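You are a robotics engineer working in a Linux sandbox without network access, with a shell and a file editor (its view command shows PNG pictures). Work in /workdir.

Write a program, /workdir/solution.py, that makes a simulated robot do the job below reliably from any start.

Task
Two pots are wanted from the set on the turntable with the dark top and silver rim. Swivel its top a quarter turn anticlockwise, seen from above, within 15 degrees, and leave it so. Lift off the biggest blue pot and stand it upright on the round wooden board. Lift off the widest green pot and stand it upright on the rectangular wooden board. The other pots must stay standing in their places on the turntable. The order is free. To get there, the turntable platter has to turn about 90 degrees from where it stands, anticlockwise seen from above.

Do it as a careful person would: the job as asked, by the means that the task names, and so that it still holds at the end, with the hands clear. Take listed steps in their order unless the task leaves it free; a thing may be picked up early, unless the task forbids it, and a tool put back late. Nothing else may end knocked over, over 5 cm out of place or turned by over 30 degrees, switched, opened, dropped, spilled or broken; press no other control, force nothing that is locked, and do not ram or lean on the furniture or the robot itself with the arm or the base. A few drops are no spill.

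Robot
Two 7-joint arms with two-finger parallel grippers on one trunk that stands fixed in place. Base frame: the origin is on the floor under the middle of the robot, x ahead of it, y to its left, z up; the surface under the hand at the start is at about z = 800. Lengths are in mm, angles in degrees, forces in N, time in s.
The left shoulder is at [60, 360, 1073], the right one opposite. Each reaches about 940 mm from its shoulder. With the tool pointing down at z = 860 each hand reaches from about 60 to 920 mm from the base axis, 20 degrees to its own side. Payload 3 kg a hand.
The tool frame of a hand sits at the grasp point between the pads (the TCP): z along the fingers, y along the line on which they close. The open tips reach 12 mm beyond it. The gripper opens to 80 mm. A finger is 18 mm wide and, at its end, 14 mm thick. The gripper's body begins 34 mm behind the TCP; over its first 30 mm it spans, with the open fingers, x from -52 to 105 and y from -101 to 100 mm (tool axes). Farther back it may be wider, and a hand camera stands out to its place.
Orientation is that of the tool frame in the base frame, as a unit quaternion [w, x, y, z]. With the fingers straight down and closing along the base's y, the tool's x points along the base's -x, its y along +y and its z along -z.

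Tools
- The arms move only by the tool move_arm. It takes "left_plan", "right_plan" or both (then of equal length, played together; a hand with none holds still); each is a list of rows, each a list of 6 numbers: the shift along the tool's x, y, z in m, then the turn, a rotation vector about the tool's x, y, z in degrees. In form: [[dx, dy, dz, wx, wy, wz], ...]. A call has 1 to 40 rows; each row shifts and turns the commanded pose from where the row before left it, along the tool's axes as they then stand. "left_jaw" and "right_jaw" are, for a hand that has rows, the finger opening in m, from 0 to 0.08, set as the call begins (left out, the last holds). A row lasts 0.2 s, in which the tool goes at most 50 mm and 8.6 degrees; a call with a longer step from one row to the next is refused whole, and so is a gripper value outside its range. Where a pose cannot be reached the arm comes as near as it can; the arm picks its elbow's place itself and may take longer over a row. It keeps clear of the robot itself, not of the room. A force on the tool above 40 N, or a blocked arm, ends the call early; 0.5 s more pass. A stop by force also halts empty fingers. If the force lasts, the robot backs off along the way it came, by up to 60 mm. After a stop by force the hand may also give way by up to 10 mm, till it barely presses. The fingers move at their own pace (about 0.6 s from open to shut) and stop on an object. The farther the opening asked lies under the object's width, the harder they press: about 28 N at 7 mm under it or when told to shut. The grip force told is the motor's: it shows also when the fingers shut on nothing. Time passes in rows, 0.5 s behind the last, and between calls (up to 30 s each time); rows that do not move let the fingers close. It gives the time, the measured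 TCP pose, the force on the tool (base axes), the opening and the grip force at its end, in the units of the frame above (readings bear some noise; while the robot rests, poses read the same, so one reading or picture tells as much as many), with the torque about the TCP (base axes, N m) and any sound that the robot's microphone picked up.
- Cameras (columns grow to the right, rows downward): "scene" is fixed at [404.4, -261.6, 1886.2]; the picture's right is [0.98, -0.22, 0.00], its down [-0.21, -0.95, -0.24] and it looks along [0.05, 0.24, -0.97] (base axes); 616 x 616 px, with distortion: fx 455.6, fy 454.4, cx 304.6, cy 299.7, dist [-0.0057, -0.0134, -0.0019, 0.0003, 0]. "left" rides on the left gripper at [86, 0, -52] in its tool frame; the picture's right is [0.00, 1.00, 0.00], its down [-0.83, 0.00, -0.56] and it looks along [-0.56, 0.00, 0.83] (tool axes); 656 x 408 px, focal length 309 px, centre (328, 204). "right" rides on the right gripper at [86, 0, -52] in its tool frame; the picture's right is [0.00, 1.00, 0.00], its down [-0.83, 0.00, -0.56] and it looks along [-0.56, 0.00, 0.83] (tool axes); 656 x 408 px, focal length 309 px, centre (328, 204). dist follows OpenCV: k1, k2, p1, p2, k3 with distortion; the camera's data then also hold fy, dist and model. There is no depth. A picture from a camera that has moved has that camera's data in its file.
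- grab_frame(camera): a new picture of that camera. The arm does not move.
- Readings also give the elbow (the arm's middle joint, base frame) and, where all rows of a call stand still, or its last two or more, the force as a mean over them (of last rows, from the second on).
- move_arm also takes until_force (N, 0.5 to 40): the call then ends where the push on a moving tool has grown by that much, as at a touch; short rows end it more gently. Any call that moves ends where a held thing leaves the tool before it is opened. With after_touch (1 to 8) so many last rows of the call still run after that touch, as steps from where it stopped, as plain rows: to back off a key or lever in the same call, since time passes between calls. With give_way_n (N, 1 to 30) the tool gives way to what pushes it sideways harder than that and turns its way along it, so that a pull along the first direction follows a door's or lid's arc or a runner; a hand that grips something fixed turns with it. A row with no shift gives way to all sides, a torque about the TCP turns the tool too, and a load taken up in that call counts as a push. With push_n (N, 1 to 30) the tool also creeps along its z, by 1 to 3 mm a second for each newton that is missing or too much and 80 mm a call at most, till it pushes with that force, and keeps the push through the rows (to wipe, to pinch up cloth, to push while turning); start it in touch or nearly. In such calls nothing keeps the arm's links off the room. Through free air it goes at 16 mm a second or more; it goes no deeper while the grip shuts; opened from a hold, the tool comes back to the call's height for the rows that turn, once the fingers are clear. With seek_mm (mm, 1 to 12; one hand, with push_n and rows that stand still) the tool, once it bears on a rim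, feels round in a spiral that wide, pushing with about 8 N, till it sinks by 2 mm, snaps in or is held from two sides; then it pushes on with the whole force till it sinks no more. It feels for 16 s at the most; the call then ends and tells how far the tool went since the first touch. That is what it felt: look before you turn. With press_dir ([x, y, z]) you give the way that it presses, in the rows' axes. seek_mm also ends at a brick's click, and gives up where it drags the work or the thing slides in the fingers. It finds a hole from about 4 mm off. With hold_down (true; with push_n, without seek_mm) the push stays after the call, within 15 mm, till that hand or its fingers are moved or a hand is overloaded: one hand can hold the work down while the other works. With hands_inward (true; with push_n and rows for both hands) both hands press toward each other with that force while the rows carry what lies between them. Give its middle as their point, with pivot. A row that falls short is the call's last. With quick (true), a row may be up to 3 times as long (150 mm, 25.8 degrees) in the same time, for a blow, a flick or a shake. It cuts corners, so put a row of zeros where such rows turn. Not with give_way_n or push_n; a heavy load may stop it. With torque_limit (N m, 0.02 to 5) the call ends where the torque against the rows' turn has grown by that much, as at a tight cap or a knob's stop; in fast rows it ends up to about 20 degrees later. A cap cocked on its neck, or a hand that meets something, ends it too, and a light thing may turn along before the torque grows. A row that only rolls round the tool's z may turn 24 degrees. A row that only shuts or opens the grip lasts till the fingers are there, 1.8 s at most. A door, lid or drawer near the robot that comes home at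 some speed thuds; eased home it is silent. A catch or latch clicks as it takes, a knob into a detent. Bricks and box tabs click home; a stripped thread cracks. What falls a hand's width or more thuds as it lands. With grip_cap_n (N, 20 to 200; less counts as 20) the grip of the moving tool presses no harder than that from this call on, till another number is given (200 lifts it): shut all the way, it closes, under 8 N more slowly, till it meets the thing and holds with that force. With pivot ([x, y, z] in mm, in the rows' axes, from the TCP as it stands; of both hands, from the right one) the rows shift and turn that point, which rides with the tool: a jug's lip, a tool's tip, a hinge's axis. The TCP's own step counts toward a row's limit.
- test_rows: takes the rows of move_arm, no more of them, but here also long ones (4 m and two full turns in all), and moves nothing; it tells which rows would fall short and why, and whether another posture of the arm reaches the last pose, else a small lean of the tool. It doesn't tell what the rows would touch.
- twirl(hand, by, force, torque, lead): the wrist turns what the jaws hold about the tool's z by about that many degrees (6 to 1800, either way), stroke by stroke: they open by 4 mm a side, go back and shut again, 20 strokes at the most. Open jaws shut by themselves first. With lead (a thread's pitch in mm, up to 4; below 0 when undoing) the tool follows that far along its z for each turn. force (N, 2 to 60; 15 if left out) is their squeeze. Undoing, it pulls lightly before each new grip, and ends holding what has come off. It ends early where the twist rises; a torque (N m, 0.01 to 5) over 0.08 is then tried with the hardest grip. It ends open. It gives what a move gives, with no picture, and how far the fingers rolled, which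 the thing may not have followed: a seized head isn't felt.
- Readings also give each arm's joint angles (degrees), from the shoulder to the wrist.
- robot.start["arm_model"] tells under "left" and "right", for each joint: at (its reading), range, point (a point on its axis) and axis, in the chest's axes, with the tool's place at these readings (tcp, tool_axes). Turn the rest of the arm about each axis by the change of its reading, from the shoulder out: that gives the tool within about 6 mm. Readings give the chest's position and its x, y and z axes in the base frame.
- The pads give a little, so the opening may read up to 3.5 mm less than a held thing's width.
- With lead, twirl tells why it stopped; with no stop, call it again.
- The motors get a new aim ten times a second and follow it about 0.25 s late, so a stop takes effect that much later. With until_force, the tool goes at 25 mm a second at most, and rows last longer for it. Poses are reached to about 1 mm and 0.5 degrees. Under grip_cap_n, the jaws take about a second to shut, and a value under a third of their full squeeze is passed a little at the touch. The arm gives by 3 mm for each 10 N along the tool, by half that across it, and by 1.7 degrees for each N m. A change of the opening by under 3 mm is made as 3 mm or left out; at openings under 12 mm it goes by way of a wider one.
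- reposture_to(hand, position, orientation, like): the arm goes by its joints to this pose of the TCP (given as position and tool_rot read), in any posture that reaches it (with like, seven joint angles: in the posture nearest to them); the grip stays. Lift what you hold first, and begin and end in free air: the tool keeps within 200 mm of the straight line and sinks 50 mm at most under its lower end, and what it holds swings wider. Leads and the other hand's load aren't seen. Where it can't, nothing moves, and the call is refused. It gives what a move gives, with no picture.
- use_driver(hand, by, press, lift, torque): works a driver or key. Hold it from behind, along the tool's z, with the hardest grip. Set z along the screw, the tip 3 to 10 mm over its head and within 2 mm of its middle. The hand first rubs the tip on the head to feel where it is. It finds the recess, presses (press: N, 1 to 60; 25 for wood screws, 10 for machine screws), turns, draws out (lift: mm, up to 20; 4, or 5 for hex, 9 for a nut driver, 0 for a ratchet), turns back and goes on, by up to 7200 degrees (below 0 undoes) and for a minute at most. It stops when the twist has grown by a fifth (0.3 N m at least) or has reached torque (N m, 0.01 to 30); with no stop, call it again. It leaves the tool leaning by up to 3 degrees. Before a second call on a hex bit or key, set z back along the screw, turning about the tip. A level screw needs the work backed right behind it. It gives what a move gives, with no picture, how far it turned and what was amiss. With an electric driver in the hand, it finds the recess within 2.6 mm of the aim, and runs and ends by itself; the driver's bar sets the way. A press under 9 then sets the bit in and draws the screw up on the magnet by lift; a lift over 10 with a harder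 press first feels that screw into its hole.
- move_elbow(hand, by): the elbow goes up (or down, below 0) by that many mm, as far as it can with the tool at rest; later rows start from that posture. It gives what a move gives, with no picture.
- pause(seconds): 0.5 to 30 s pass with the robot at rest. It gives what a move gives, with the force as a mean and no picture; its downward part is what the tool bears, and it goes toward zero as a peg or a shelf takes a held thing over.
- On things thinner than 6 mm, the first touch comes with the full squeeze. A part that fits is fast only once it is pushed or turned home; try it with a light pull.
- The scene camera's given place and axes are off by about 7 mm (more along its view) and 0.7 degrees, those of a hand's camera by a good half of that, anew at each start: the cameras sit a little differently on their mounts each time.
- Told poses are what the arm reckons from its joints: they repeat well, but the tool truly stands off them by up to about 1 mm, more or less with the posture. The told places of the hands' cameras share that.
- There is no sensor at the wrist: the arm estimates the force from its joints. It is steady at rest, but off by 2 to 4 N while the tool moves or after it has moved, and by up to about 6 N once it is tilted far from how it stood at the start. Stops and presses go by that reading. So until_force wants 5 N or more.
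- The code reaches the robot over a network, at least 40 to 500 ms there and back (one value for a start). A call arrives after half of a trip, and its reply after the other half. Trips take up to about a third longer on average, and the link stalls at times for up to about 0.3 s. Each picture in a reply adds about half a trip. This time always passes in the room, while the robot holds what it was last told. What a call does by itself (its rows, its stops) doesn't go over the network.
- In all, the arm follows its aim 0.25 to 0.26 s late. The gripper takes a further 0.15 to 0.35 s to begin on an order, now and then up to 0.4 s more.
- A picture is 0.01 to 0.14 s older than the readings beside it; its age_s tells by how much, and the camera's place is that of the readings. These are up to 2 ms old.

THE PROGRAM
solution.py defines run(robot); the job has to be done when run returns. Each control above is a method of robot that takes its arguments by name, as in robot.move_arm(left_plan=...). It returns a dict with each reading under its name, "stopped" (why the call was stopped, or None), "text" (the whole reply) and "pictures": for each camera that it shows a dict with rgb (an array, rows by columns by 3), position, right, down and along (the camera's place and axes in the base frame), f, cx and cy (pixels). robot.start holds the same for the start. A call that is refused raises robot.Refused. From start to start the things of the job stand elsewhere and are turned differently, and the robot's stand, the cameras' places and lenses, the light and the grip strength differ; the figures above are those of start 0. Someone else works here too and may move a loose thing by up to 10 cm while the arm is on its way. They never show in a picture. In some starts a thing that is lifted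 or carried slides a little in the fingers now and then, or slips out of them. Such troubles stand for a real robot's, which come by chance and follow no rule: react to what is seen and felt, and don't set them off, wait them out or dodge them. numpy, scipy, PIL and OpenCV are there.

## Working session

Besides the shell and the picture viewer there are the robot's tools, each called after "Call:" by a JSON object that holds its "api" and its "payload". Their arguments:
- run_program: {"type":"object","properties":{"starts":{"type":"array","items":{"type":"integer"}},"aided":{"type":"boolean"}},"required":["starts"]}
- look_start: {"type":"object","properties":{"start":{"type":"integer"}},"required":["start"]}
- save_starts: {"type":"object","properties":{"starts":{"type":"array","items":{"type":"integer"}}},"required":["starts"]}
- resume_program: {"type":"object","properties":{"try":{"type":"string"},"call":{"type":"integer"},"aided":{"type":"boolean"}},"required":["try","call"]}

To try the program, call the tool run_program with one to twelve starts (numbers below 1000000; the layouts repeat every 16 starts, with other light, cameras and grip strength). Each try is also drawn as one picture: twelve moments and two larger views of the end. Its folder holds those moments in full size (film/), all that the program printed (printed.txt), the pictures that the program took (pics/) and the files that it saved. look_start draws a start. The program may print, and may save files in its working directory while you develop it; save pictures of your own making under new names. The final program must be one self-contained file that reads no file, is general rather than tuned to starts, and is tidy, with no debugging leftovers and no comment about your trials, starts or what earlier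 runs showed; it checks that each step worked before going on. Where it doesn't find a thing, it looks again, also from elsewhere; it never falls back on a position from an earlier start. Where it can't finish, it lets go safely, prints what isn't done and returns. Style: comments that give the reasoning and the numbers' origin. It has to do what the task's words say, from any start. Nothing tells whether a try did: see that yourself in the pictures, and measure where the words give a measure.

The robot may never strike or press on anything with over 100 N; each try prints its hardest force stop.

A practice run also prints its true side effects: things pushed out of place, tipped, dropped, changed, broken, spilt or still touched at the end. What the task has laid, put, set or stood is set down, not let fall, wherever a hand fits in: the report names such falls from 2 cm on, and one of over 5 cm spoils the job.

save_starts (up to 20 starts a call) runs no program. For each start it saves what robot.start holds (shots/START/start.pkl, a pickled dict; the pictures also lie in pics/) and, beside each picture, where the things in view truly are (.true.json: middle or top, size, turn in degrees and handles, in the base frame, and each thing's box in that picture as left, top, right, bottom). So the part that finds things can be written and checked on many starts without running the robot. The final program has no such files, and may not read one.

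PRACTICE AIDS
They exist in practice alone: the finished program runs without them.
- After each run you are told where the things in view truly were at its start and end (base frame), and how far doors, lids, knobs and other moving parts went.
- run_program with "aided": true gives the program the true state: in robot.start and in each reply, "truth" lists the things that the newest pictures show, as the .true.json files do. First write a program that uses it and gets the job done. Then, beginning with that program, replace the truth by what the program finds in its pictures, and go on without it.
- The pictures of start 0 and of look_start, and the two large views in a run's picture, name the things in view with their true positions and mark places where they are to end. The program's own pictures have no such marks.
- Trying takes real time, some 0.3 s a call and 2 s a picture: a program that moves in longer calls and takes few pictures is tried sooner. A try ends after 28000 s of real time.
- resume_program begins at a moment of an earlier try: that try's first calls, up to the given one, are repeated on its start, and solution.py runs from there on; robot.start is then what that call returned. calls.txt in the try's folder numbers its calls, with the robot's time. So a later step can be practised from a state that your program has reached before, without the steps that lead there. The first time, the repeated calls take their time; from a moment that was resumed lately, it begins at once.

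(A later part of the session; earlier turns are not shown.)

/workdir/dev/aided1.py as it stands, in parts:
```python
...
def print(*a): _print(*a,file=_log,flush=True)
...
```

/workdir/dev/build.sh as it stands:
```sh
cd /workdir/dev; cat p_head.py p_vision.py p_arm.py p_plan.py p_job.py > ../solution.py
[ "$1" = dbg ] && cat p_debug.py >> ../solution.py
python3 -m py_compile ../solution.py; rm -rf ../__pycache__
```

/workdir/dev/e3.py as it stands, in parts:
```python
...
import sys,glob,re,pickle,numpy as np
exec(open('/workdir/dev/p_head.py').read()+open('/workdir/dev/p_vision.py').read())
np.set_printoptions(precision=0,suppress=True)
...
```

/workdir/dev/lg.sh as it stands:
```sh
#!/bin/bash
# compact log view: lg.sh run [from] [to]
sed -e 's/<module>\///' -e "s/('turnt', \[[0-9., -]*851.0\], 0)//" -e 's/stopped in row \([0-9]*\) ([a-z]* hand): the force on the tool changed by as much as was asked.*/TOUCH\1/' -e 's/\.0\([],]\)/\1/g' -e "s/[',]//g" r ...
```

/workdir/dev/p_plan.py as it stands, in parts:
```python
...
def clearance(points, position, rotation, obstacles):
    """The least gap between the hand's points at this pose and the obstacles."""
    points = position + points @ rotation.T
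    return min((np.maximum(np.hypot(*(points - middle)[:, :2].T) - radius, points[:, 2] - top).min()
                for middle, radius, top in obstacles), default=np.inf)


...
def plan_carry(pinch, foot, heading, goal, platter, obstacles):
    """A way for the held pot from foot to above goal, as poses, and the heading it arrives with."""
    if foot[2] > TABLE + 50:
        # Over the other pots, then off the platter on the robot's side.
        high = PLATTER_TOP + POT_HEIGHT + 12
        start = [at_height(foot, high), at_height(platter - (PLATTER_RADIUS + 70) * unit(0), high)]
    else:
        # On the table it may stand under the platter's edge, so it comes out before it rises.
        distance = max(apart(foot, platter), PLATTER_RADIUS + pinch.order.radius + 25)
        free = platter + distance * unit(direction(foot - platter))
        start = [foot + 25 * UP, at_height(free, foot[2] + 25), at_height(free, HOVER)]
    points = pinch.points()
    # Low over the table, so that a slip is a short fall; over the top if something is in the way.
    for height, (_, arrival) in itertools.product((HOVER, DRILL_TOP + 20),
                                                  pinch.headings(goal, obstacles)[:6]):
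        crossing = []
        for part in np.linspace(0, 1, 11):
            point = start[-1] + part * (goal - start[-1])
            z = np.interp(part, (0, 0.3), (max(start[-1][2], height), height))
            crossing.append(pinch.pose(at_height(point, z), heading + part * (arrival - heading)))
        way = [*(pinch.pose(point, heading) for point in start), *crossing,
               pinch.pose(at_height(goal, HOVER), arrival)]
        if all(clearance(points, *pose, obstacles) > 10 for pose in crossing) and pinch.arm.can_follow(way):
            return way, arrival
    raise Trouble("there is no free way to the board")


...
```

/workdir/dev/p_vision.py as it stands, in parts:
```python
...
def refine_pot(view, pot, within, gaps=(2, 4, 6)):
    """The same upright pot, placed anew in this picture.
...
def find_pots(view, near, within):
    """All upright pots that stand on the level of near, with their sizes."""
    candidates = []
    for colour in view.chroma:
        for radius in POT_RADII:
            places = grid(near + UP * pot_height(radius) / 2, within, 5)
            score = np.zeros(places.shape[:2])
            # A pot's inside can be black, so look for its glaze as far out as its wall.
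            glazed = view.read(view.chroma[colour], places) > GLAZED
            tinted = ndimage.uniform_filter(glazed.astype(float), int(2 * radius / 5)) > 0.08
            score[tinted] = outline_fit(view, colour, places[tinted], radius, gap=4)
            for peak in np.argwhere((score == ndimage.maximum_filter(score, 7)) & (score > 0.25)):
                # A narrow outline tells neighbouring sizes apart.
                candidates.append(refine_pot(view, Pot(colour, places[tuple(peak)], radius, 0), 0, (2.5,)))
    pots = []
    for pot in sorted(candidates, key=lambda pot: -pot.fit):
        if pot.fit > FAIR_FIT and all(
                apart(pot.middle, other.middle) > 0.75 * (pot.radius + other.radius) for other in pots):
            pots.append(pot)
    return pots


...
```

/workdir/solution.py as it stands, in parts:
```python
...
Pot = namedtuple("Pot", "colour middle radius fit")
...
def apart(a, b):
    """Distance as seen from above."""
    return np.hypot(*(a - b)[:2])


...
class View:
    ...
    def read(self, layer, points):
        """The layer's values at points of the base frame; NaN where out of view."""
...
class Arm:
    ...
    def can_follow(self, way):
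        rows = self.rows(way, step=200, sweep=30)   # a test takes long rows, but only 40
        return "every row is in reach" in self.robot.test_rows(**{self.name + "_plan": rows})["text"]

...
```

Call:
{"api": "run_program", "payload": {"starts": [10,5,13,7], "aided": true}}

```text
start 10: the program ran to its end; ended at 312 s after 148 calls; force stops 0; side effects: none; picture: runs/015_start10/film.png
truly, at the start (base frame, mm): turntable platter middle [830.0, 0.0, 919.0], turned to -0.0 degrees (shut 0.0, open 90.0); large round pot middle [857.0, 104.0, 952.0], turned -98.0 degrees; wooden bat middle [312.0, -208.0, 804.0], turned -177.0 degrees; wide round pot middle [936.0, -16.0, 952.0], turned 117.0 degrees; clay board top [360.0, 203.0, 812.0], turned 98.0 degrees; drill clutch ring middle [613.0, 408.0, 958.0], turned to 320.4 degrees (shut 0.0, open 320.0); drill chuck with its bit middle [650.0, 415.0, 958.0], turned to 0.0 degrees (shut 0.0, open 90.0); cordless drill middle [558.0, 399.0, 893.0], turned 10.0 degrees; small round pot middle [749.0, -74.0, 946.0], turned -98.0 degrees; small round pot middle [768.0, -23.0, 946.0], turned -98.0 degrees; slant-mouthed pot middle [808.0, -69.0, 943.0], turned -98.0 degrees; wooden rib middle [530.0, 222.0, 803.0], turned -20.0 degrees; small round pot middle [814.0, 46.0, 946.0], turned -98.0 degrees; cut-out clay disc middle [600.0, -310.0, 809.0], turned -90.0 degrees; scrap dish middle [600.0, -330.0, 818.0], turned -90.0 degrees; cut-out clay disc middle [620.0, -330.0, 809.0], turned -90.0 degrees
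truly, at the end (base frame, mm): turntable platter middle [830.0, 0.0, 919.0], turned to 93.8 degrees (shut 0.0, open 90.0); large round pot middle [310.0, -209.0, 835.0], turned -45.0 degrees; wooden bat middle [312.0, -208.0, 804.0], turned -177.0 degrees; wide round pot middle [362.0, 209.0, 839.0], turned 23.0 degrees; clay board top [360.0, 203.0, 812.0], turned 98.0 degrees; wheel speed dial middle [470.0, 622.0, 854.0], turned to 0.0 degrees (shut 0.0, open 240.0); water bowl middle [320.0, 680.0, 831.0], turned -90.0 degrees; drill clutch ring middle [613.0, 408.0, 958.0], turned to 320.4 degrees (shut 0.0, open 320.0)
truly, parts that move: turntable platter turns from 0 (shut) to 90 (open) degrees: -0 at the start, -0 to 93.8 on the way, 93.8 at the end; drill clutch ring turns from 0 (shut) to 320 (open) degrees: 320.4 at the start, 320.4 to 320.4 on the way, 320.4 at the end; drill chuck with its bit turns from 0 (shut) to 90 (open) degrees: 0 at the start, 0 to 0 on the way, 0 at the end; wheel speed dial turns from 0 (shut) to 240 (open) degrees: 0 at the start, 0 to 0 on the way, 0 at the end; drill direction selector slides from -4 (shut) to 4 (open) mm: 4 at the start, 4 to 4 on the way, 4 at the end; drill trigger slides from 0 (shut) to 8 (open) mm: -0 at the start, -0 to -0 on the way, -0 at the end
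faults {'green': ('slip', 0, 60)}
Trying the widest green pot again: injected slip.
The biggest blue pot stands on the round board.
The widest green pot stands on the rectangular board.
The turntable has turned by 94 degrees.

start 5: the program ran to its end; ended at 542 s after 248 calls; force stops 0; side effects: pot blue large tipped; pot blue large was dropped, not set down; large round pot was let fall 19 cm into its place; picture: runs/015_start5/film.png
truly, at the start (base frame, mm): turntable platter middle [880.0, 0.0, 919.0], turned to -0.0 degrees (shut 0.0, open 90.0); large round pot middle [907.0, 104.0, 952.0], turned -98.0 degrees; wooden bat middle [347.0, -184.0, 804.0], turned 170.0 degrees; wide round pot middle [953.0, 33.0, 952.0], turned -98.0 degrees; clay board top [353.0, 109.0, 812.0], turned 165.0 degrees; rolling pin middle [535.0, -340.0, 828.0], turned -90.0 degrees; cut-out clay disc middle [630.0, -330.0, 809.0], turned -90.0 degrees; cut-out clay disc middle [650.0, -310.0, 809.0], turned -90.0 degrees; scrap dish middle [650.0, -330.0, 818.0], turned -90.0 degrees; cut-out clay disc middle [650.0, -350.0, 809.0], turned -90.0 degrees; cut-out clay disc middle [670.0, -330.0, 809.0], turned -90.0 degrees; drill direction selector middle [618.0, 405.0, 932.0], slid to 4.0 (shut -4.0, open 4.0); small round pot middle [799.0, -74.0, 946.0], turned -98.0 degrees; drill clutch ring middle [663.0, 409.0, 958.0], turned to 320.4 degrees (shut 0.0, open 320.0); wooden rib middle [580.0, 223.0, 803.0], turned -20.0 degrees; cordless drill middle [608.0, 399.0, 893.0], turned 10.0 degrees
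truly, at the end (base frame, mm): turntable platter middle [880.0, 0.0, 919.0], turned to 89.8 degrees (shut 0.0, open 90.0); large round pot middle [540.0, 91.0, 825.0], turned 95.0 degrees; wooden bat middle [347.0, -184.0, 804.0], turned 170.0 degrees; wide round pot middle [362.0, 102.0, 839.0], turned -25.0 degrees; clay board top [353.0, 109.0, 812.0], turned 165.0 degrees; water bowl middle [370.0, 680.0, 831.0], turned -90.0 degrees; wheel speed dial middle [520.0, 622.0, 854.0], turned to 0.0 degrees (shut 0.0, open 240.0)
truly, parts that move: turntable platter turns from 0 (shut) to 90 (open) degrees: -0 at the start, -0 to 91 on the way, 89.8 at the end; drill direction selector slides from -4 (shut) to 4 (open) mm: 4 at the start, 4 to 4 on the way, 4 at the end; drill clutch ring turns from 0 (shut) to 320 (open) degrees: 320.4 at the start, 320.4 to 320.4 on the way, 320.4 at the end; wheel speed dial turns from 0 (shut) to 240 (open) degrees: 0 at the start, 0 to 0 on the way, 0 at the end; drill chuck with its bit turns from 0 (shut) to 90 (open) degrees: 0 at the start, 0 to 0 on the way, 0 at the end; drill trigger slides from 0 (shut) to 8 (open) mm: -0 at the start, -0 to -0 on the way, -0 at the end
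faults {'blue': ('slip', 1, 50), 'green': ('board', 95, 0)}
Trying the biggest blue pot again: injected slip.
Trying the biggest blue pot again: the left arm was stopped in row 6 (left hand): the force on the tool changed by as much as was asked; the commanded pose now lies on the row's line, as far along as the tool got.
Trying the biggest blue pot again: the left arm was stopped in row 6 (left hand): the force on the tool changed by as much as was asked; the commanded pose now lies on the row's line, as far along as the tool got.
Trying the biggest blue pot again: the left arm was stopped in row 6 (left hand): the force on the tool changed by as much as was asked; the commanded pose now lies on the row's line, as far along as the tool got.
Trying the biggest blue pot again: the right arm was stopped in row 6 (right hand): the force on the tool changed by as much as was asked; the commanded pose now lies on the row's line, as far along as the tool got.
Trying the biggest blue pot again: the right arm was stopped in row 6 (right hand): the force on the tool changed by as much as was asked; the commanded pose now lies on the row's line, as far along as the tool got.
Not done: the biggest blue pot could not be stood on its board.
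The widest green pot stands on the rectangular board.
The turntable has turned by 90 degrees.

start 13: the program ran to its end; ended at 269 s after 139 calls; force stops 0; side effects: none; picture: runs/015_start13/film.png
truly, at the start (base frame, mm): turntable platter middle [830.0, -100.0, 919.0], turned to -0.0 degrees (shut 0.0, open 90.0); large round pot middle [857.0, 4.0, 952.0], turned -98.0 degrees; wooden bat middle [313.0, -138.0, 804.0], turned 93.0 degrees; wide round pot middle [934.0, -150.0, 952.0], turned 168.0 degrees; clay board top [313.0, 207.0, 812.0], turned -48.0 degrees; drill clutch ring middle [613.0, 308.0, 958.0], turned to 320.4 degrees (shut 0.0, open 320.0); drill chuck with its bit middle [650.0, 315.0, 958.0], turned to 0.0 degrees (shut 0.0, open 90.0); cordless drill middle [558.0, 299.0, 893.0], turned 10.0 degrees; small round pot middle [749.0, -174.0, 946.0], turned -98.0 degrees; small round pot middle [768.0, -123.0, 946.0], turned -98.0 degrees; slant-mouthed pot middle [808.0, -169.0, 943.0], turned -98.0 degrees; cut-out clay disc middle [600.0, -410.0, 809.0], turned -90.0 degrees; wooden rib middle [530.0, 122.0, 803.0], turned -20.0 degrees; rolling pin middle [485.0, -440.0, 828.0], turned -90.0 degrees; scrap dish middle [600.0, -430.0, 818.0], turned -90.0 degrees; cut-out clay disc middle [580.0, -430.0, 809.0], turned -90.0 degrees
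truly, at the end (base frame, mm): turntable platter middle [830.0, -100.0, 919.0], turned to 89.4 degrees (shut 0.0, open 90.0); large round pot middle [312.0, -136.0, 835.0], turned 5.0 degrees; wooden bat middle [313.0, -138.0, 804.0], turned 93.0 degrees; wide round pot middle [317.0, 203.0, 839.0], turned -33.0 degrees; clay board top [313.0, 207.0, 812.0], turned -48.0 degrees; water bowl middle [320.0, 580.0, 831.0], turned -90.0 degrees; wheel speed dial middle [470.0, 522.0, 854.0], turned to 0.0 degrees (shut 0.0, open 240.0); wheel direction switch middle [471.0, 688.0, 850.0], slid to -0.0 (shut 0.0, open 12.0); wheel power switch middle [471.0, 725.0, 850.0], slid to -0.0 (shut 0.0, open 12.0)
truly, parts that move: turntable platter turns from 0 (shut) to 90 (open) degrees: -0 at the start, -0 to 90.4 on the way, 89.4 at the end; drill clutch ring turns from 0 (shut) to 320 (open) degrees: 320.4 at the start, 320.4 to 320.4 on the way, 320.4 at the end; drill chuck with its bit turns from 0 (shut) to 90 (open) degrees: 0 at the start, 0 to 0 on the way, 0 at the end; wheel speed dial turns from 0 (shut) to 240 (open) degrees: 0 at the start, 0 to 0 on the way, 0 at the end; wheel direction switch slides from 0 (shut) to 12 (open) mm: -0 at the start, -0 to -0 on the way, -0 at the end; wheel power switch slides from 0 (shut) to 12 (open) mm: -0 at the start, -0 to -0 on the way, -0 at the end; drill direction selector slides from -4 (shut) to 4 (open) mm: 4 at the start, 4 to 4 on the way, 4 at the end; drill trigger slides from 0 (shut) to 8 (open) mm: -0 at the start, -0 to -0 on the way, -0 at the end
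faults {'blue': ('board', 70, 70), 'green': ('slip', -30, 60)}
Trying the widest green pot again: injected slip.
The biggest blue pot stands on the round board.
The widest green pot stands on the rectangular board.
The turntable has turned by 90 degrees.

start 7: the program ran to its end; ended at 380 s after 213 calls; force stops 0; side effects: none; picture: runs/015_start7/film.png
truly, at the start (base frame, mm): turntable platter middle [880.0, 50.0, 919.0], turned to -0.0 degrees (shut 0.0, open 90.0); large round pot middle [907.0, 154.0, 952.0], turned -98.0 degrees; wooden bat middle [364.0, 41.0, 804.0], turned 109.0 degrees; wide round pot middle [953.0, 83.0, 952.0], turned -98.0 degrees; clay board top [378.0, 433.0, 812.0], turned 170.0 degrees; drill clutch ring middle [663.0, 459.0, 958.0], turned to 320.4 degrees (shut 0.0, open 320.0); drill direction selector middle [618.0, 455.0, 932.0], slid to 4.0 (shut -4.0, open 4.0); drill chuck with its bit middle [700.0, 465.0, 958.0], turned to 0.0 degrees (shut 0.0, open 90.0); cordless drill middle [608.0, 449.0, 893.0], turned 10.0 degrees; small round pot middle [799.0, -24.0, 946.0], turned -98.0 degrees; small round pot middle [818.0, 28.0, 946.0], turned -98.0 degrees; rolling pin middle [535.0, -290.0, 828.0], turned -90.0 degrees; wooden rib middle [580.0, 273.0, 803.0], turned -20.0 degrees; cut-out clay disc middle [650.0, -260.0, 809.0], turned -90.0 degrees; slant-mouthed pot middle [858.0, -19.0, 943.0], turned -98.0 degrees; cut-out clay disc middle [630.0, -280.0, 809.0], turned -90.0 degrees
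truly, at the end (base frame, mm): turntable platter middle [880.0, 50.0, 919.0], turned to 95.7 degrees (shut 0.0, open 90.0); large round pot middle [361.0, 41.0, 835.0], turned -58.0 degrees; wooden bat middle [364.0, 41.0, 804.0], turned 109.0 degrees; wide round pot middle [376.0, 436.0, 839.0], turned -44.0 degrees; clay board top [378.0, 433.0, 812.0], turned 170.0 degrees; water spray bottle trigger middle [480.0, -901.0, 980.0], turned to -0.0 degrees (shut 0.0, open 20.0); wheel speed dial middle [520.0, 672.0, 854.0], turned to 0.0 degrees (shut 0.0, open 240.0); water bowl middle [370.0, 730.0, 831.0], turned -90.0 degrees
truly, parts that move: turntable platter turns from 0 (shut) to 90 (open) degrees: -0 at the start, -0.1 to 95.7 on the way, 95.7 at the end; drill clutch ring turns from 0 (shut) to 320 (open) degrees: 320.4 at the start, 320.4 to 320.4 on the way, 320.4 at the end; drill direction selector slides from -4 (shut) to 4 (open) mm: 4 at the start, 4 to 4 on the way, 4 at the end; drill chuck with its bit turns from 0 (shut) to 90 (open) degrees: 0 at the start, 0 to 0 on the way, 0 at the end; wheel speed dial turns from 0 (shut) to 240 (open) degrees: 0 at the start, 0 to 0 on the way, 0 at the end; wheel head turns from 0 (shut) to 90 (open) degrees: -0 at the start, -0 to -0 on the way, -0 at the end; drill trigger slides from 0 (shut) to 8 (open) mm: -0 at the start, -0 to -0 on the way, -0 at the end; water spray bottle trigger turns from 0 (shut) to 20 (open) degrees: -0 at the start, -0 to -0 on the way, -0 at the end
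faults {'blue': ('slip', 3, 50), 'green': ('slip', 8, 60)}
Trying the biggest blue pot again: injected slip.
Trying the widest green pot again: injected slip.
Trying the widest green pot again: the right arm was stopped in row 4 (right hand): the force on the tool changed by as much as was asked; the commanded pose now lies on the row's line, as far along as the tool got.
The biggest blue pot stands on the round board.
The widest green pot stands on the rectangular board.
The turntable has turned by 96 degrees.
```

```bash
cd /workdir; bash dev/build.sh; python3 -m pyflakes solution.py 2>&1 | head; awk '{ if (length($0)>105) print FILENAME": "FNR": "length($0) }' solution.py; wc -l solution.py; python3 - <<'E'
import re,collections
s=open('/workdir/solution.py').read()
names=set(re.findall(r'^\s*def (\w+)',s,re.M))|set(re.findall(r'^([A-Z_]+)\b',s,re.M))
for n in sorted(names):
    if len(re.findall(r'\b'+n+r'\b',s))<2: print('unused',n)
E
bash dev/lg.sh 015_start7 95 175 | cut -c1-200
```

```text
python3.13: No module named pyflakes
solution.py: 230: 107
solution.py: 621: 108
991 solution.py
95 171.3 on_board/look_down/grip l [438.2 -37.8 1136] F [1.9 1.8 0.8] w 79.6 q [61 -7 -14 119 -2 59 -178]  
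96 PIC left on_board/look_down/look [(turnt [880 50 919] 92.6) (large [361 41 835] 0) (woode [364 41 804] 0) (wide  [844 121 952] 0)]
  find_board 0.0s ([368.  36. 808.] 0 0.91)
  find_pots 0.0s (b34@[359.   40.  829.5]:0.76)
  refine b38@[362.  39. 835.]:0.73
97 175.5 views/park/travel l [329.9 599.7 1249.7] F [0.6 1.7 1.5] w 79.6 q [-40 -35 -1 126 -1 89 -40]  
98 PIC scene search_board/search_board/views [(turnt [880 50 919] 92.6) (large [361 41 835] 0) (woode [364 41 804] 0) (wide  [844 121 952] 0)]
  find_board 0.6s ([380. 428. 812.] 171 0.96)
99 180.3 survey_turntable/look_down/travel l [777.8 88.2 1154.9] F [-0.3 3 0.5] w 79.6 q [16 19 5 102 -6 8 -176]  
100 PIC left survey_turntable/look_down/look [(turnt [880 50 919] 92.6) (large [361 41 835] 0) (woode [364 41 804] 0) (wide  [844 121 952] 0)]
  find_platter 0.0s ([885.  46. 925.] 0.74)
  find_pots 0.2s (g31@[834.  31. 947.]:1.00 g48@[844. 123. 952.]:1.00 g25@[948.   31.  942.8]:0.88 b28@[957.  -27.  944.9]:0.76 b28@[907.  -13.  944.9]:0.74)
  plan_pinch 0.2s ((left green -1 20) -46.82)
101 185.0 transfer/approach/travel l [762.9 144.6 1099.4] F [0.7 0.7 2.2] w 79.6 q [15 24 0 87 13 52 -38]  
102 186.5 transfer/approach/mv l [790.3 114.5 1044.7] F [1.2 1.9 2.4] w 29.5 q [17 33 0 81 12 50 -37]  
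103 PIC left transfer/approach/look [(turnt [880 50 919] 92.6) (large [361 41 835] 0) (woode [364 41 804] 0) (wide  [844 121 952] 0)]
  refine g48@[842. 125. 952.]:0.78
104 188.7 transfer/approach/mv l [809.3 94.5 1003] F [1.6 0.4 -1.2] w 29.5 q [17 40 1 75 12 48 -36]  
105 PIC left transfer/approach/look [(turnt [880 50 919] 92.6) (large [361 41 835] 0) (woode [364 41 804] 0) (wide  [844 121 952] 0)]
  refine g48@[843. 126. 952.]:0.84
106 test every row is in reach
107 191.8 transfer/take/mv l [809.8 94.4 959.9] F [0.7 2.6 1.3] w 29.5 q [17 43 2 77 12 44 -37]  
108 193.3 deliver/transfer/take l [809.9 95.5 958.9] F [1.6 1.5 1.1] w 29.5 q [17 43 1 77 12 43 -37]  
117 205.3 take/ease_shut/grip l [810.5 96.1 962.5] F [2.3 0.5 4] w 5.6 q [18 42 1 78 12 42 -36]  
118 207.2 deliver/transfer/mv l [809.3 94.8 1024.8] F [1.1 1.1 -1.9] w 5.6 q [17 39 1 74 12 50 -35]  
119 212.8 deliver/transfer/mv l [427.3 335.2 919.1] F [1.9 0.3 -0.6] w 5.6 q [0 -10 -2 154 23 49 -137]  
DROP
120 214.2 transfer/mv/grip l [427.4 335.1 919.1] F [1.6 1.8 2] w 60.5 q [0 -10 -2 154 23 49 -137]  
121 215.6 transfer/mv/grip l [427.3 335.1 919.1] F [1.5 1.8 1.9] w 0.0 q [0 -10 -2 154 23 49 -137]  
122 217.0 deliver/transfer/grip l [427.3 335.1 919.1] F [1.4 1.8 2] w 30.1 q [0 -10 -2 154 23 49 -137]  
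123 218.6 deliver/transfer/rise l [426.9 334.9 969] F [0.8 2.3 1.9] w 30.1 q [-1 -17 -2 152 20 57 -134]  
124 220.0 deliver/transfer/withdraw l [426.6 334.5 1101] F [2.8 1.9 1.3] w 30.1 q [-1 -27 -3 141 16 78 -127]  
125 222.0 on_board/look_down/travel l [552.5 464.6 1147.4] F [-0.1 1.7 0] w 30.1 q [-2 -10 -9 119 -2 72 -179]  
126 223.4 on_board/look_down/grip l [552.3 464.7 1147.5] F [-0.2 1.7 0.1] w 79.9 q [-2 -10 -9 119 -2 71 -178]  
127 PIC left on_board/look_down/look [(turnt [880 50 919] 95.7) (large [361 41 835] 0) (woode [364 41 804] 0) (wide  [437 310 833] 14) (clay  [378 433 806] 0)]
  find_board 0.1s ([380. 432. 812.] 171 0.93)
  find_pots 0.1s (g48@[440. 310. 832.]:0.96)
  refine g48@[436. 308. 827.]:0.95
128 225.1 on_board/look_down/travel l [592.1 479.6 1209.4] F [2.3 1.2 0.6] w 79.9 q [-2 -3 -10 102 -1 81 -180]  
129 PIC left on_board/look_down/look [(turnt [880 50 919] 95.7) (large [361 41 835] 0) (woode [364 41 804] 0) (wide  [437 310 833] 14)]
  find_board 0.2s ([380. 432. 812.] 171 0.92)
  find_pots 0.1s (g48@[439. 310. 832.]:0.95)
  refine g48@[436. 307. 827.]:0.95
130 229.6 views/park/travel l [329.5 599.9 1249.9] F [1.5 2.3 1.5] w 79.9 q [-40 -35 -1 126 -1 89 -41]  
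131 PIC scene search_board/search_board/views [(turnt [880 50 919] 95.7) (large [361 41 835] 0) (woode [364 41 804] 0) (wide  [437 310 833] 14)]
  find_board 0.7s ([380. 428. 812.] 171 0.96)
132 234.4 survey_turntable/look_down/travel l [777.6 86.4 1155] F [0 1.3 0.1] w 79.9 q [17 19 4 102 -6 8 -175]  
133 PIC left survey_turntable/look_down/look [(turnt [880 50 919] 95.7) (large [361 41 835] 0) (woode [364 41 804] 0) (wide  [437 310 833] 14)]
  find_platter 0.0s ([885.  46. 925.] 0.68)
  find_pots 0.2s (g31@[835.  29. 947.]:1.00 g25@[950.   35.  942.8]:0.88 b28@[962.  -23.  944.9]:0.73 b28@[910.  -11.  944.9]:0.71)
134 235.6 survey_turntable/look_down/travel l [777.6 86.8 1155.1] F [0 1.1 0.2] w 79.9 q [17 19 4 102 -6 8 -175]  
135 PIC left survey_turntable/look_down/look [(turnt [880 50 919] 95.7) (large [361 41 835] 0) (woode [364 41 804] 0) (wide  [437 310 833] 14)]
  find_platter 0.0s ([884.  47. 925.] 0.68)
  find_pots 0.2s (g31@[835.  29. 947.]:1.00 g25@[950.   35.  942.8]:0.88 b28@[962.  -23.  944.9]:0.72 b28@[910.  -11.  944.9]:0.71)
136 239.9 make_room/park/travel l [329.5 599.8 1249.9] F [2 0.5 0] w 79.9 q [-40 -35 -1 126 -1 89 -41]  
137 243.8 survey_turntable/look_down/travel r [766.6 -10.3 1154.8] F [2 -0.5 1.3] w 79.9 q [21 23 5 98 -9 4 -173]  
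138 PIC right survey_turntable/look_down/look [(turnt [880 50 919] 95.7) (large [361 41 835] 0) (woode [364 41 804] 0) (wide  [437 310 833] 14)]
  find_platter 0.0s ([882.  47. 925.] 0.82)
  find_pots 0.1s (g31@[837.  28. 947.]:1.00 b28@[959.  -23.  944.9]:0.73 g25@[946.   33.  942.8]:0.72 b28@[909.  -12.  944.9]:0.69)
139 248.1 views/park/travel r [329.6 -600.4 1249.9] F [-0.9 0.4 1] w 79.9 q [-39 -35 -2 125 -1 89 -40]  
140 PIC scene locate/locate/views [(turnt [880 50 919] 95.7) (large [361 41 835] 0) (woode [364 41 804] 0) (wide  [437 310 833] 14)]
  find_pots 0.4s (g34@[862.   35.  829.5]:0.94 b34@[356.   37.  829.5]:0.89 g48@[436. 307. 832.]:0.87 g28@[991.   41.  824.9]:0.84 b31@[944. -10. 827.]:0.82 b31@[1005.  -25.  827.]:0.78)
  refine g48@[435. 309. 827.]:0.91
141 252.7 locate/look_down/travel l [576.7 289.6 1143.9] F [0.5 2.2 1.7] w 79.9 q [8 -8 0 118 0 68 -180]  
142 PIC left locate/look_down/look [(turnt [880 50 919] 95.7) (large [361 41 835] 0) (woode [364 41 804] 0) (wide  [437 310 833] 14) (clay  [378 433 806] 0)]
  find_pots 0.1s (g48@[439. 309. 832.]:0.90)
  refine g48@[435. 309. 827.]:0.90
  plan_pinch 0.2s ((right green 1 20) 60.73)
143 257.2 make_room/park/travel l [329.5 600.1 1249.4] F [0.8 1.9 2.4] w 79.9 q [-40 -35 -2 126 -1 89 -41]  
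144 261.2 transfer/approach/travel r [361.1 269.3 1100.1] F [0.3 -1 -1.8] w 79.9 q [60 15 5 100 -4 45 6]  
145 263.0 transfer/approach/mv r [381.6 304.5 919] F [1.3 -0.3 -0.3] w 29.5 q [62 35 2 98 -4 27 6]  
146 PIC right transfer/approach/look [(turnt [880 50 919] 95.7) (large [361 41 835] 0) (woode [364 41 804] 0) (wide  [437 310 833] 14) (clay  [378 433 806] 0)]
  refine g48@[434. 314. 827.]:0.86
147 264.4 transfer/approach/mv r [394.7 335.5 877.6] F [-0.4 -0.8 0.9] w 29.5 q [63 44 2 88 -5 27 7]  
148 PIC right transfer/approach/look [(turnt [880 50 919] 95.7) (large [361 41 835] 0) (woode [364 41 804] 0) (wide  [437 310 833] 14) (clay  [378 433 806] 0)]
  refine g48@[434. 314. 827.]:0.81
149 test every row is in reach
150 266.1 transfer/take/mv r [394.9 336.1 873.3] F [1.7 -1 0.2] w 29.5 q [63 45 2 88 -5 27 7] TOUCH4
151 266.9 deliver/transfer/grip r [394.9 336 873.6] F [1.2 -1 0.1] w 29.5 q [63 45 2 88 -5 27 7]  
152 268.5 deliver/transfer/rise r [395.3 335.6 923.7] F [0.2 0 0.6] w 29.5 q [62 40 2 88 -5 31 7]  
153 270.1 deliver/transfer/withdraw r [395.3 335.6 1099.7] F [1.5 -0.5 2.1] w 29.5 q [62 30 4 79 -4 52 6]  
154 274.0 make_room/park/travel r [329.5 -600.3 1250.1] F [0.8 1 1.2] w 29.5 q [-39 -35 -2 126 -1 89 -41]  
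155 278.1 on_board/look_down/travel l [552.4 464.5 1147.8] F [1 2.8 1.2] w 79.9 q [-5 -10 -6 119 -1 72 -179]  
156 PIC left on_board/look_down/look [(turnt [880 50 919] 95.7) (large [361 41 835] 0) (woode [364 41 804] 0) (wide  [431 303 831] 9) (clay  [378 433 806] 0)]
  find_board 0.2s ([380. 432. 812.] 171 0.93)
  find_pots 0.1s (g48@[434. 304. 832.]:0.95)
  refine g48@[431. 301. 827.]:0.94
157 279.8 on_board/look_down/travel l [592.3 479.8 1209.5] F [1.3 1.7 -0.2] w 79.9 q [-5 -3 -7 102 0 82 -180]  
158 PIC left on_board/look_down/look [(turnt [880 50 919] 95.7) (large [361 41 835] 0) (woode [364 41 804] 0) (wide  [431 303 831] 9)]
  find_board 0.2s ([380. 432. 812.] 171 0.92)
  find_pots 0.1s (g48@[434. 304. 832.]:0.94)
  refine g48@[431. 301. 827.]:0.94
159 284.2 views/park/travel l [329.7 600.1 1249.4] F [2.7 2.6 1.8] w 79.9 q [-40 -35 -2 126 -1 89 -41]  
160 PIC scene search_board/search_board/views [(turnt [880 50 919] 95.7) (large [361 41 835] 0) (woode [364 41 804] 0) (wide  [431 303 831] 9)]
  find_board 0.6s ([380. 428. 812.] 171 0.96)
161 289.1 survey_turntable/look_down/travel l [775.8 87.3 1155.1] F [2.3 1.9 0.9] w 79.9 q [9 19 12 102 -13 9 -170]  
162 PIC left survey_turntable/look_down/look [(turnt [880 50 919] 95.7) (large [361 41 835] 0) (woode [364 41 804] 0) (wide  [431 303 831] 9)]
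  find_platter 0.0s ([885.  46. 925.] 0.69)
  find_pots 0.2s (g31@[835.  29. 947.]:1.00 g25@[950.   35.  942.8]:0.88 b28@[962.  -23.  944.9]:0.78 b28@[910.  -11.  944.9]:0.71)
163 290.4 survey_turntable/look_down/travel l [777.5 86.8 1154.7] F [0.4 2.1 0.1] w 79.9 q [16 19 5 102 -5 8 -177]  
164 PIC left survey_turntable/look_down/look [(turnt [880 50 919] 95.7) (large [361 41 835] 0) (woode [364 41 804] 0) (wide  [431 303 831] 9)]
  find_platter 0.0s ([883.  50. 925.] 0.69)
  find_pots 0.2s (g31@[835.  29. 947.]:1.00 g25@[949.   35.  942.8]:0.87 b28@[962.  -22.  944.9]:0.73 b28@[910.  -10.  944.9]:0.70)
165 294.7 make_room/park/travel l [330.1 600.6 1249.5] F [3.3 1 0.5] w 79.9 q [-39 -35 -2 125 -1 89 -41]  
166 298.8 survey_turntable/look_down/travel r [766 -8.3 1154.3] F [1.6 -0.7 1.3] w 29.5 q [21 23 5 98 -10 4 -172]  
167 300.2 survey_turntable/look_down/grip r [766.1 -8.5 1154.5] F [1.7 -0.1 -0.6] w 79.9 q [20 23 6 98 -9 4 -173]  
168 PIC right survey_turntable/look_down/look [(turnt [880 50 919] 95.7) (large [361 41 835] 0) (woode [364 41 804] 0) (wide  [431 303 831] 9)]
  find_platter 0.0s ([882.  47. 925.] 0.84)
  find_pots 0.2s (g31@[836.  30. 947.]:1.00 b28@[959.  -23.  944.9]:0.77 g25@[945.   34.  942.8]:0.73 b28@[909.  -11.  944.9]:0.70)
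169 304.4 views/park/travel r [329.9 -599.8 1249.8] F [-0.6 -0.3 -0.2] w 79.9 q [-40 -35 -2 125 -1 89 -41]  
170 PIC scene locate/locate/views [(turnt [880 50 919] 95.7) (large [361 41 835] 0) (woode [364 41 804] 0) (wide  [431 303 831] 9)]
  find_pots 0.3s (g34@[862.   35.  829.5]:0.94 b34@[356.   37.  829.5]:0.89 g48@[430. 300. 832.]:0.88 g28@[991.   41.  824.9]:0.84 b31@[944. -10. 827.]:0.81 b31@[1005.  -25.  827.]:0.78)
  refine g48@[429. 301. 827.]:0.91
171 309.0 locate/look_down/travel l [573.9 277.5 1144.5] F [2.1 1 1.8] w 79.9 q [12 -8 -3 118 0 68 -180]  
172 PIC left locate/look_down/look [(turnt [880 50 919] 95.7) (large [361 41 835] 0) (woode [364 41 804] 0) (wide  [431 303 831] 9) (clay  [378 433 806] 0)]
  find_pots 0.1s (g48@[434. 301. 832.]:0.90)
  refine g48@[430. 302. 827.]:0.90
  plan_pinch 0.2s ((right green -1 20) 60.80)
173 313.6 make_room/park/travel l [329.3 600 1250] F [0.7 1.4 0.2] w 79.9 q [-39 -35 -2 126 -1 89 -40]  
174 317.4 transfer/approach/travel r [434 218.7 1099.6] F [1 -0.4 -0.1] w 79.9 q [61 14 -4 102 4 44 -6]  
175 319.0 transfer/approach/mv r [454.5 253.5 920.5] F [-0.4 -0.6 0.2] w 30.2 q [60 33 -3 101 6 26 -8]  
```

```bash
cd /workdir; python3 - <<'E'
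p=open('dev/p_plan.py').read()
p=p.replace("""        if all(clearance(points, *pose, obstacles) > 10 for pose in crossing) and pinch.arm.can_follow(way):
""","""        gap = min(clearance(points, *pose, obstacles) for pose in crossing)
        if gap > 10 and pinch.arm.can_follow(way):
""")
open('dev/p_plan.py','w').write(p)
v=open('dev/p_vision.py').read()
old="""                candidates.append(refine_pot(view, Pot(colour, places[tuple(peak)], radius, 0), 0, (2.5,)))
"""
assert old in v
v=v.replace("""                # A narrow outline tells neighbouring sizes apart.
"""+old,"""                pot = Pot(colour, places[tuple(peak)], radius, 0)
                candidates.append(refine_pot(view, pot, 0, (2.5,)))     # narrow, to tell sizes apart
""")
open('dev/p_vision.py','w').write(v)
E
bash dev/build.sh; awk '{ if (length($0)>105) print FILENAME": "FNR": "length($0) }' solution.py; tail -5 solution.py; grep -n -i -E "debug|spy|fault|truth|open\(" solution.py; cp solution.py dev/sol_016_clean.py
```

```text
            self.attempt(arm.park)


def run(robot):
    Job(robot).run()
489:                for middle, radius, top in obstacles), default=np.inf)
745:                      key=lambda pot: pot.radius, default=None)
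885:        arm.grip(max(openings, default=PINCH_OPENING))
```

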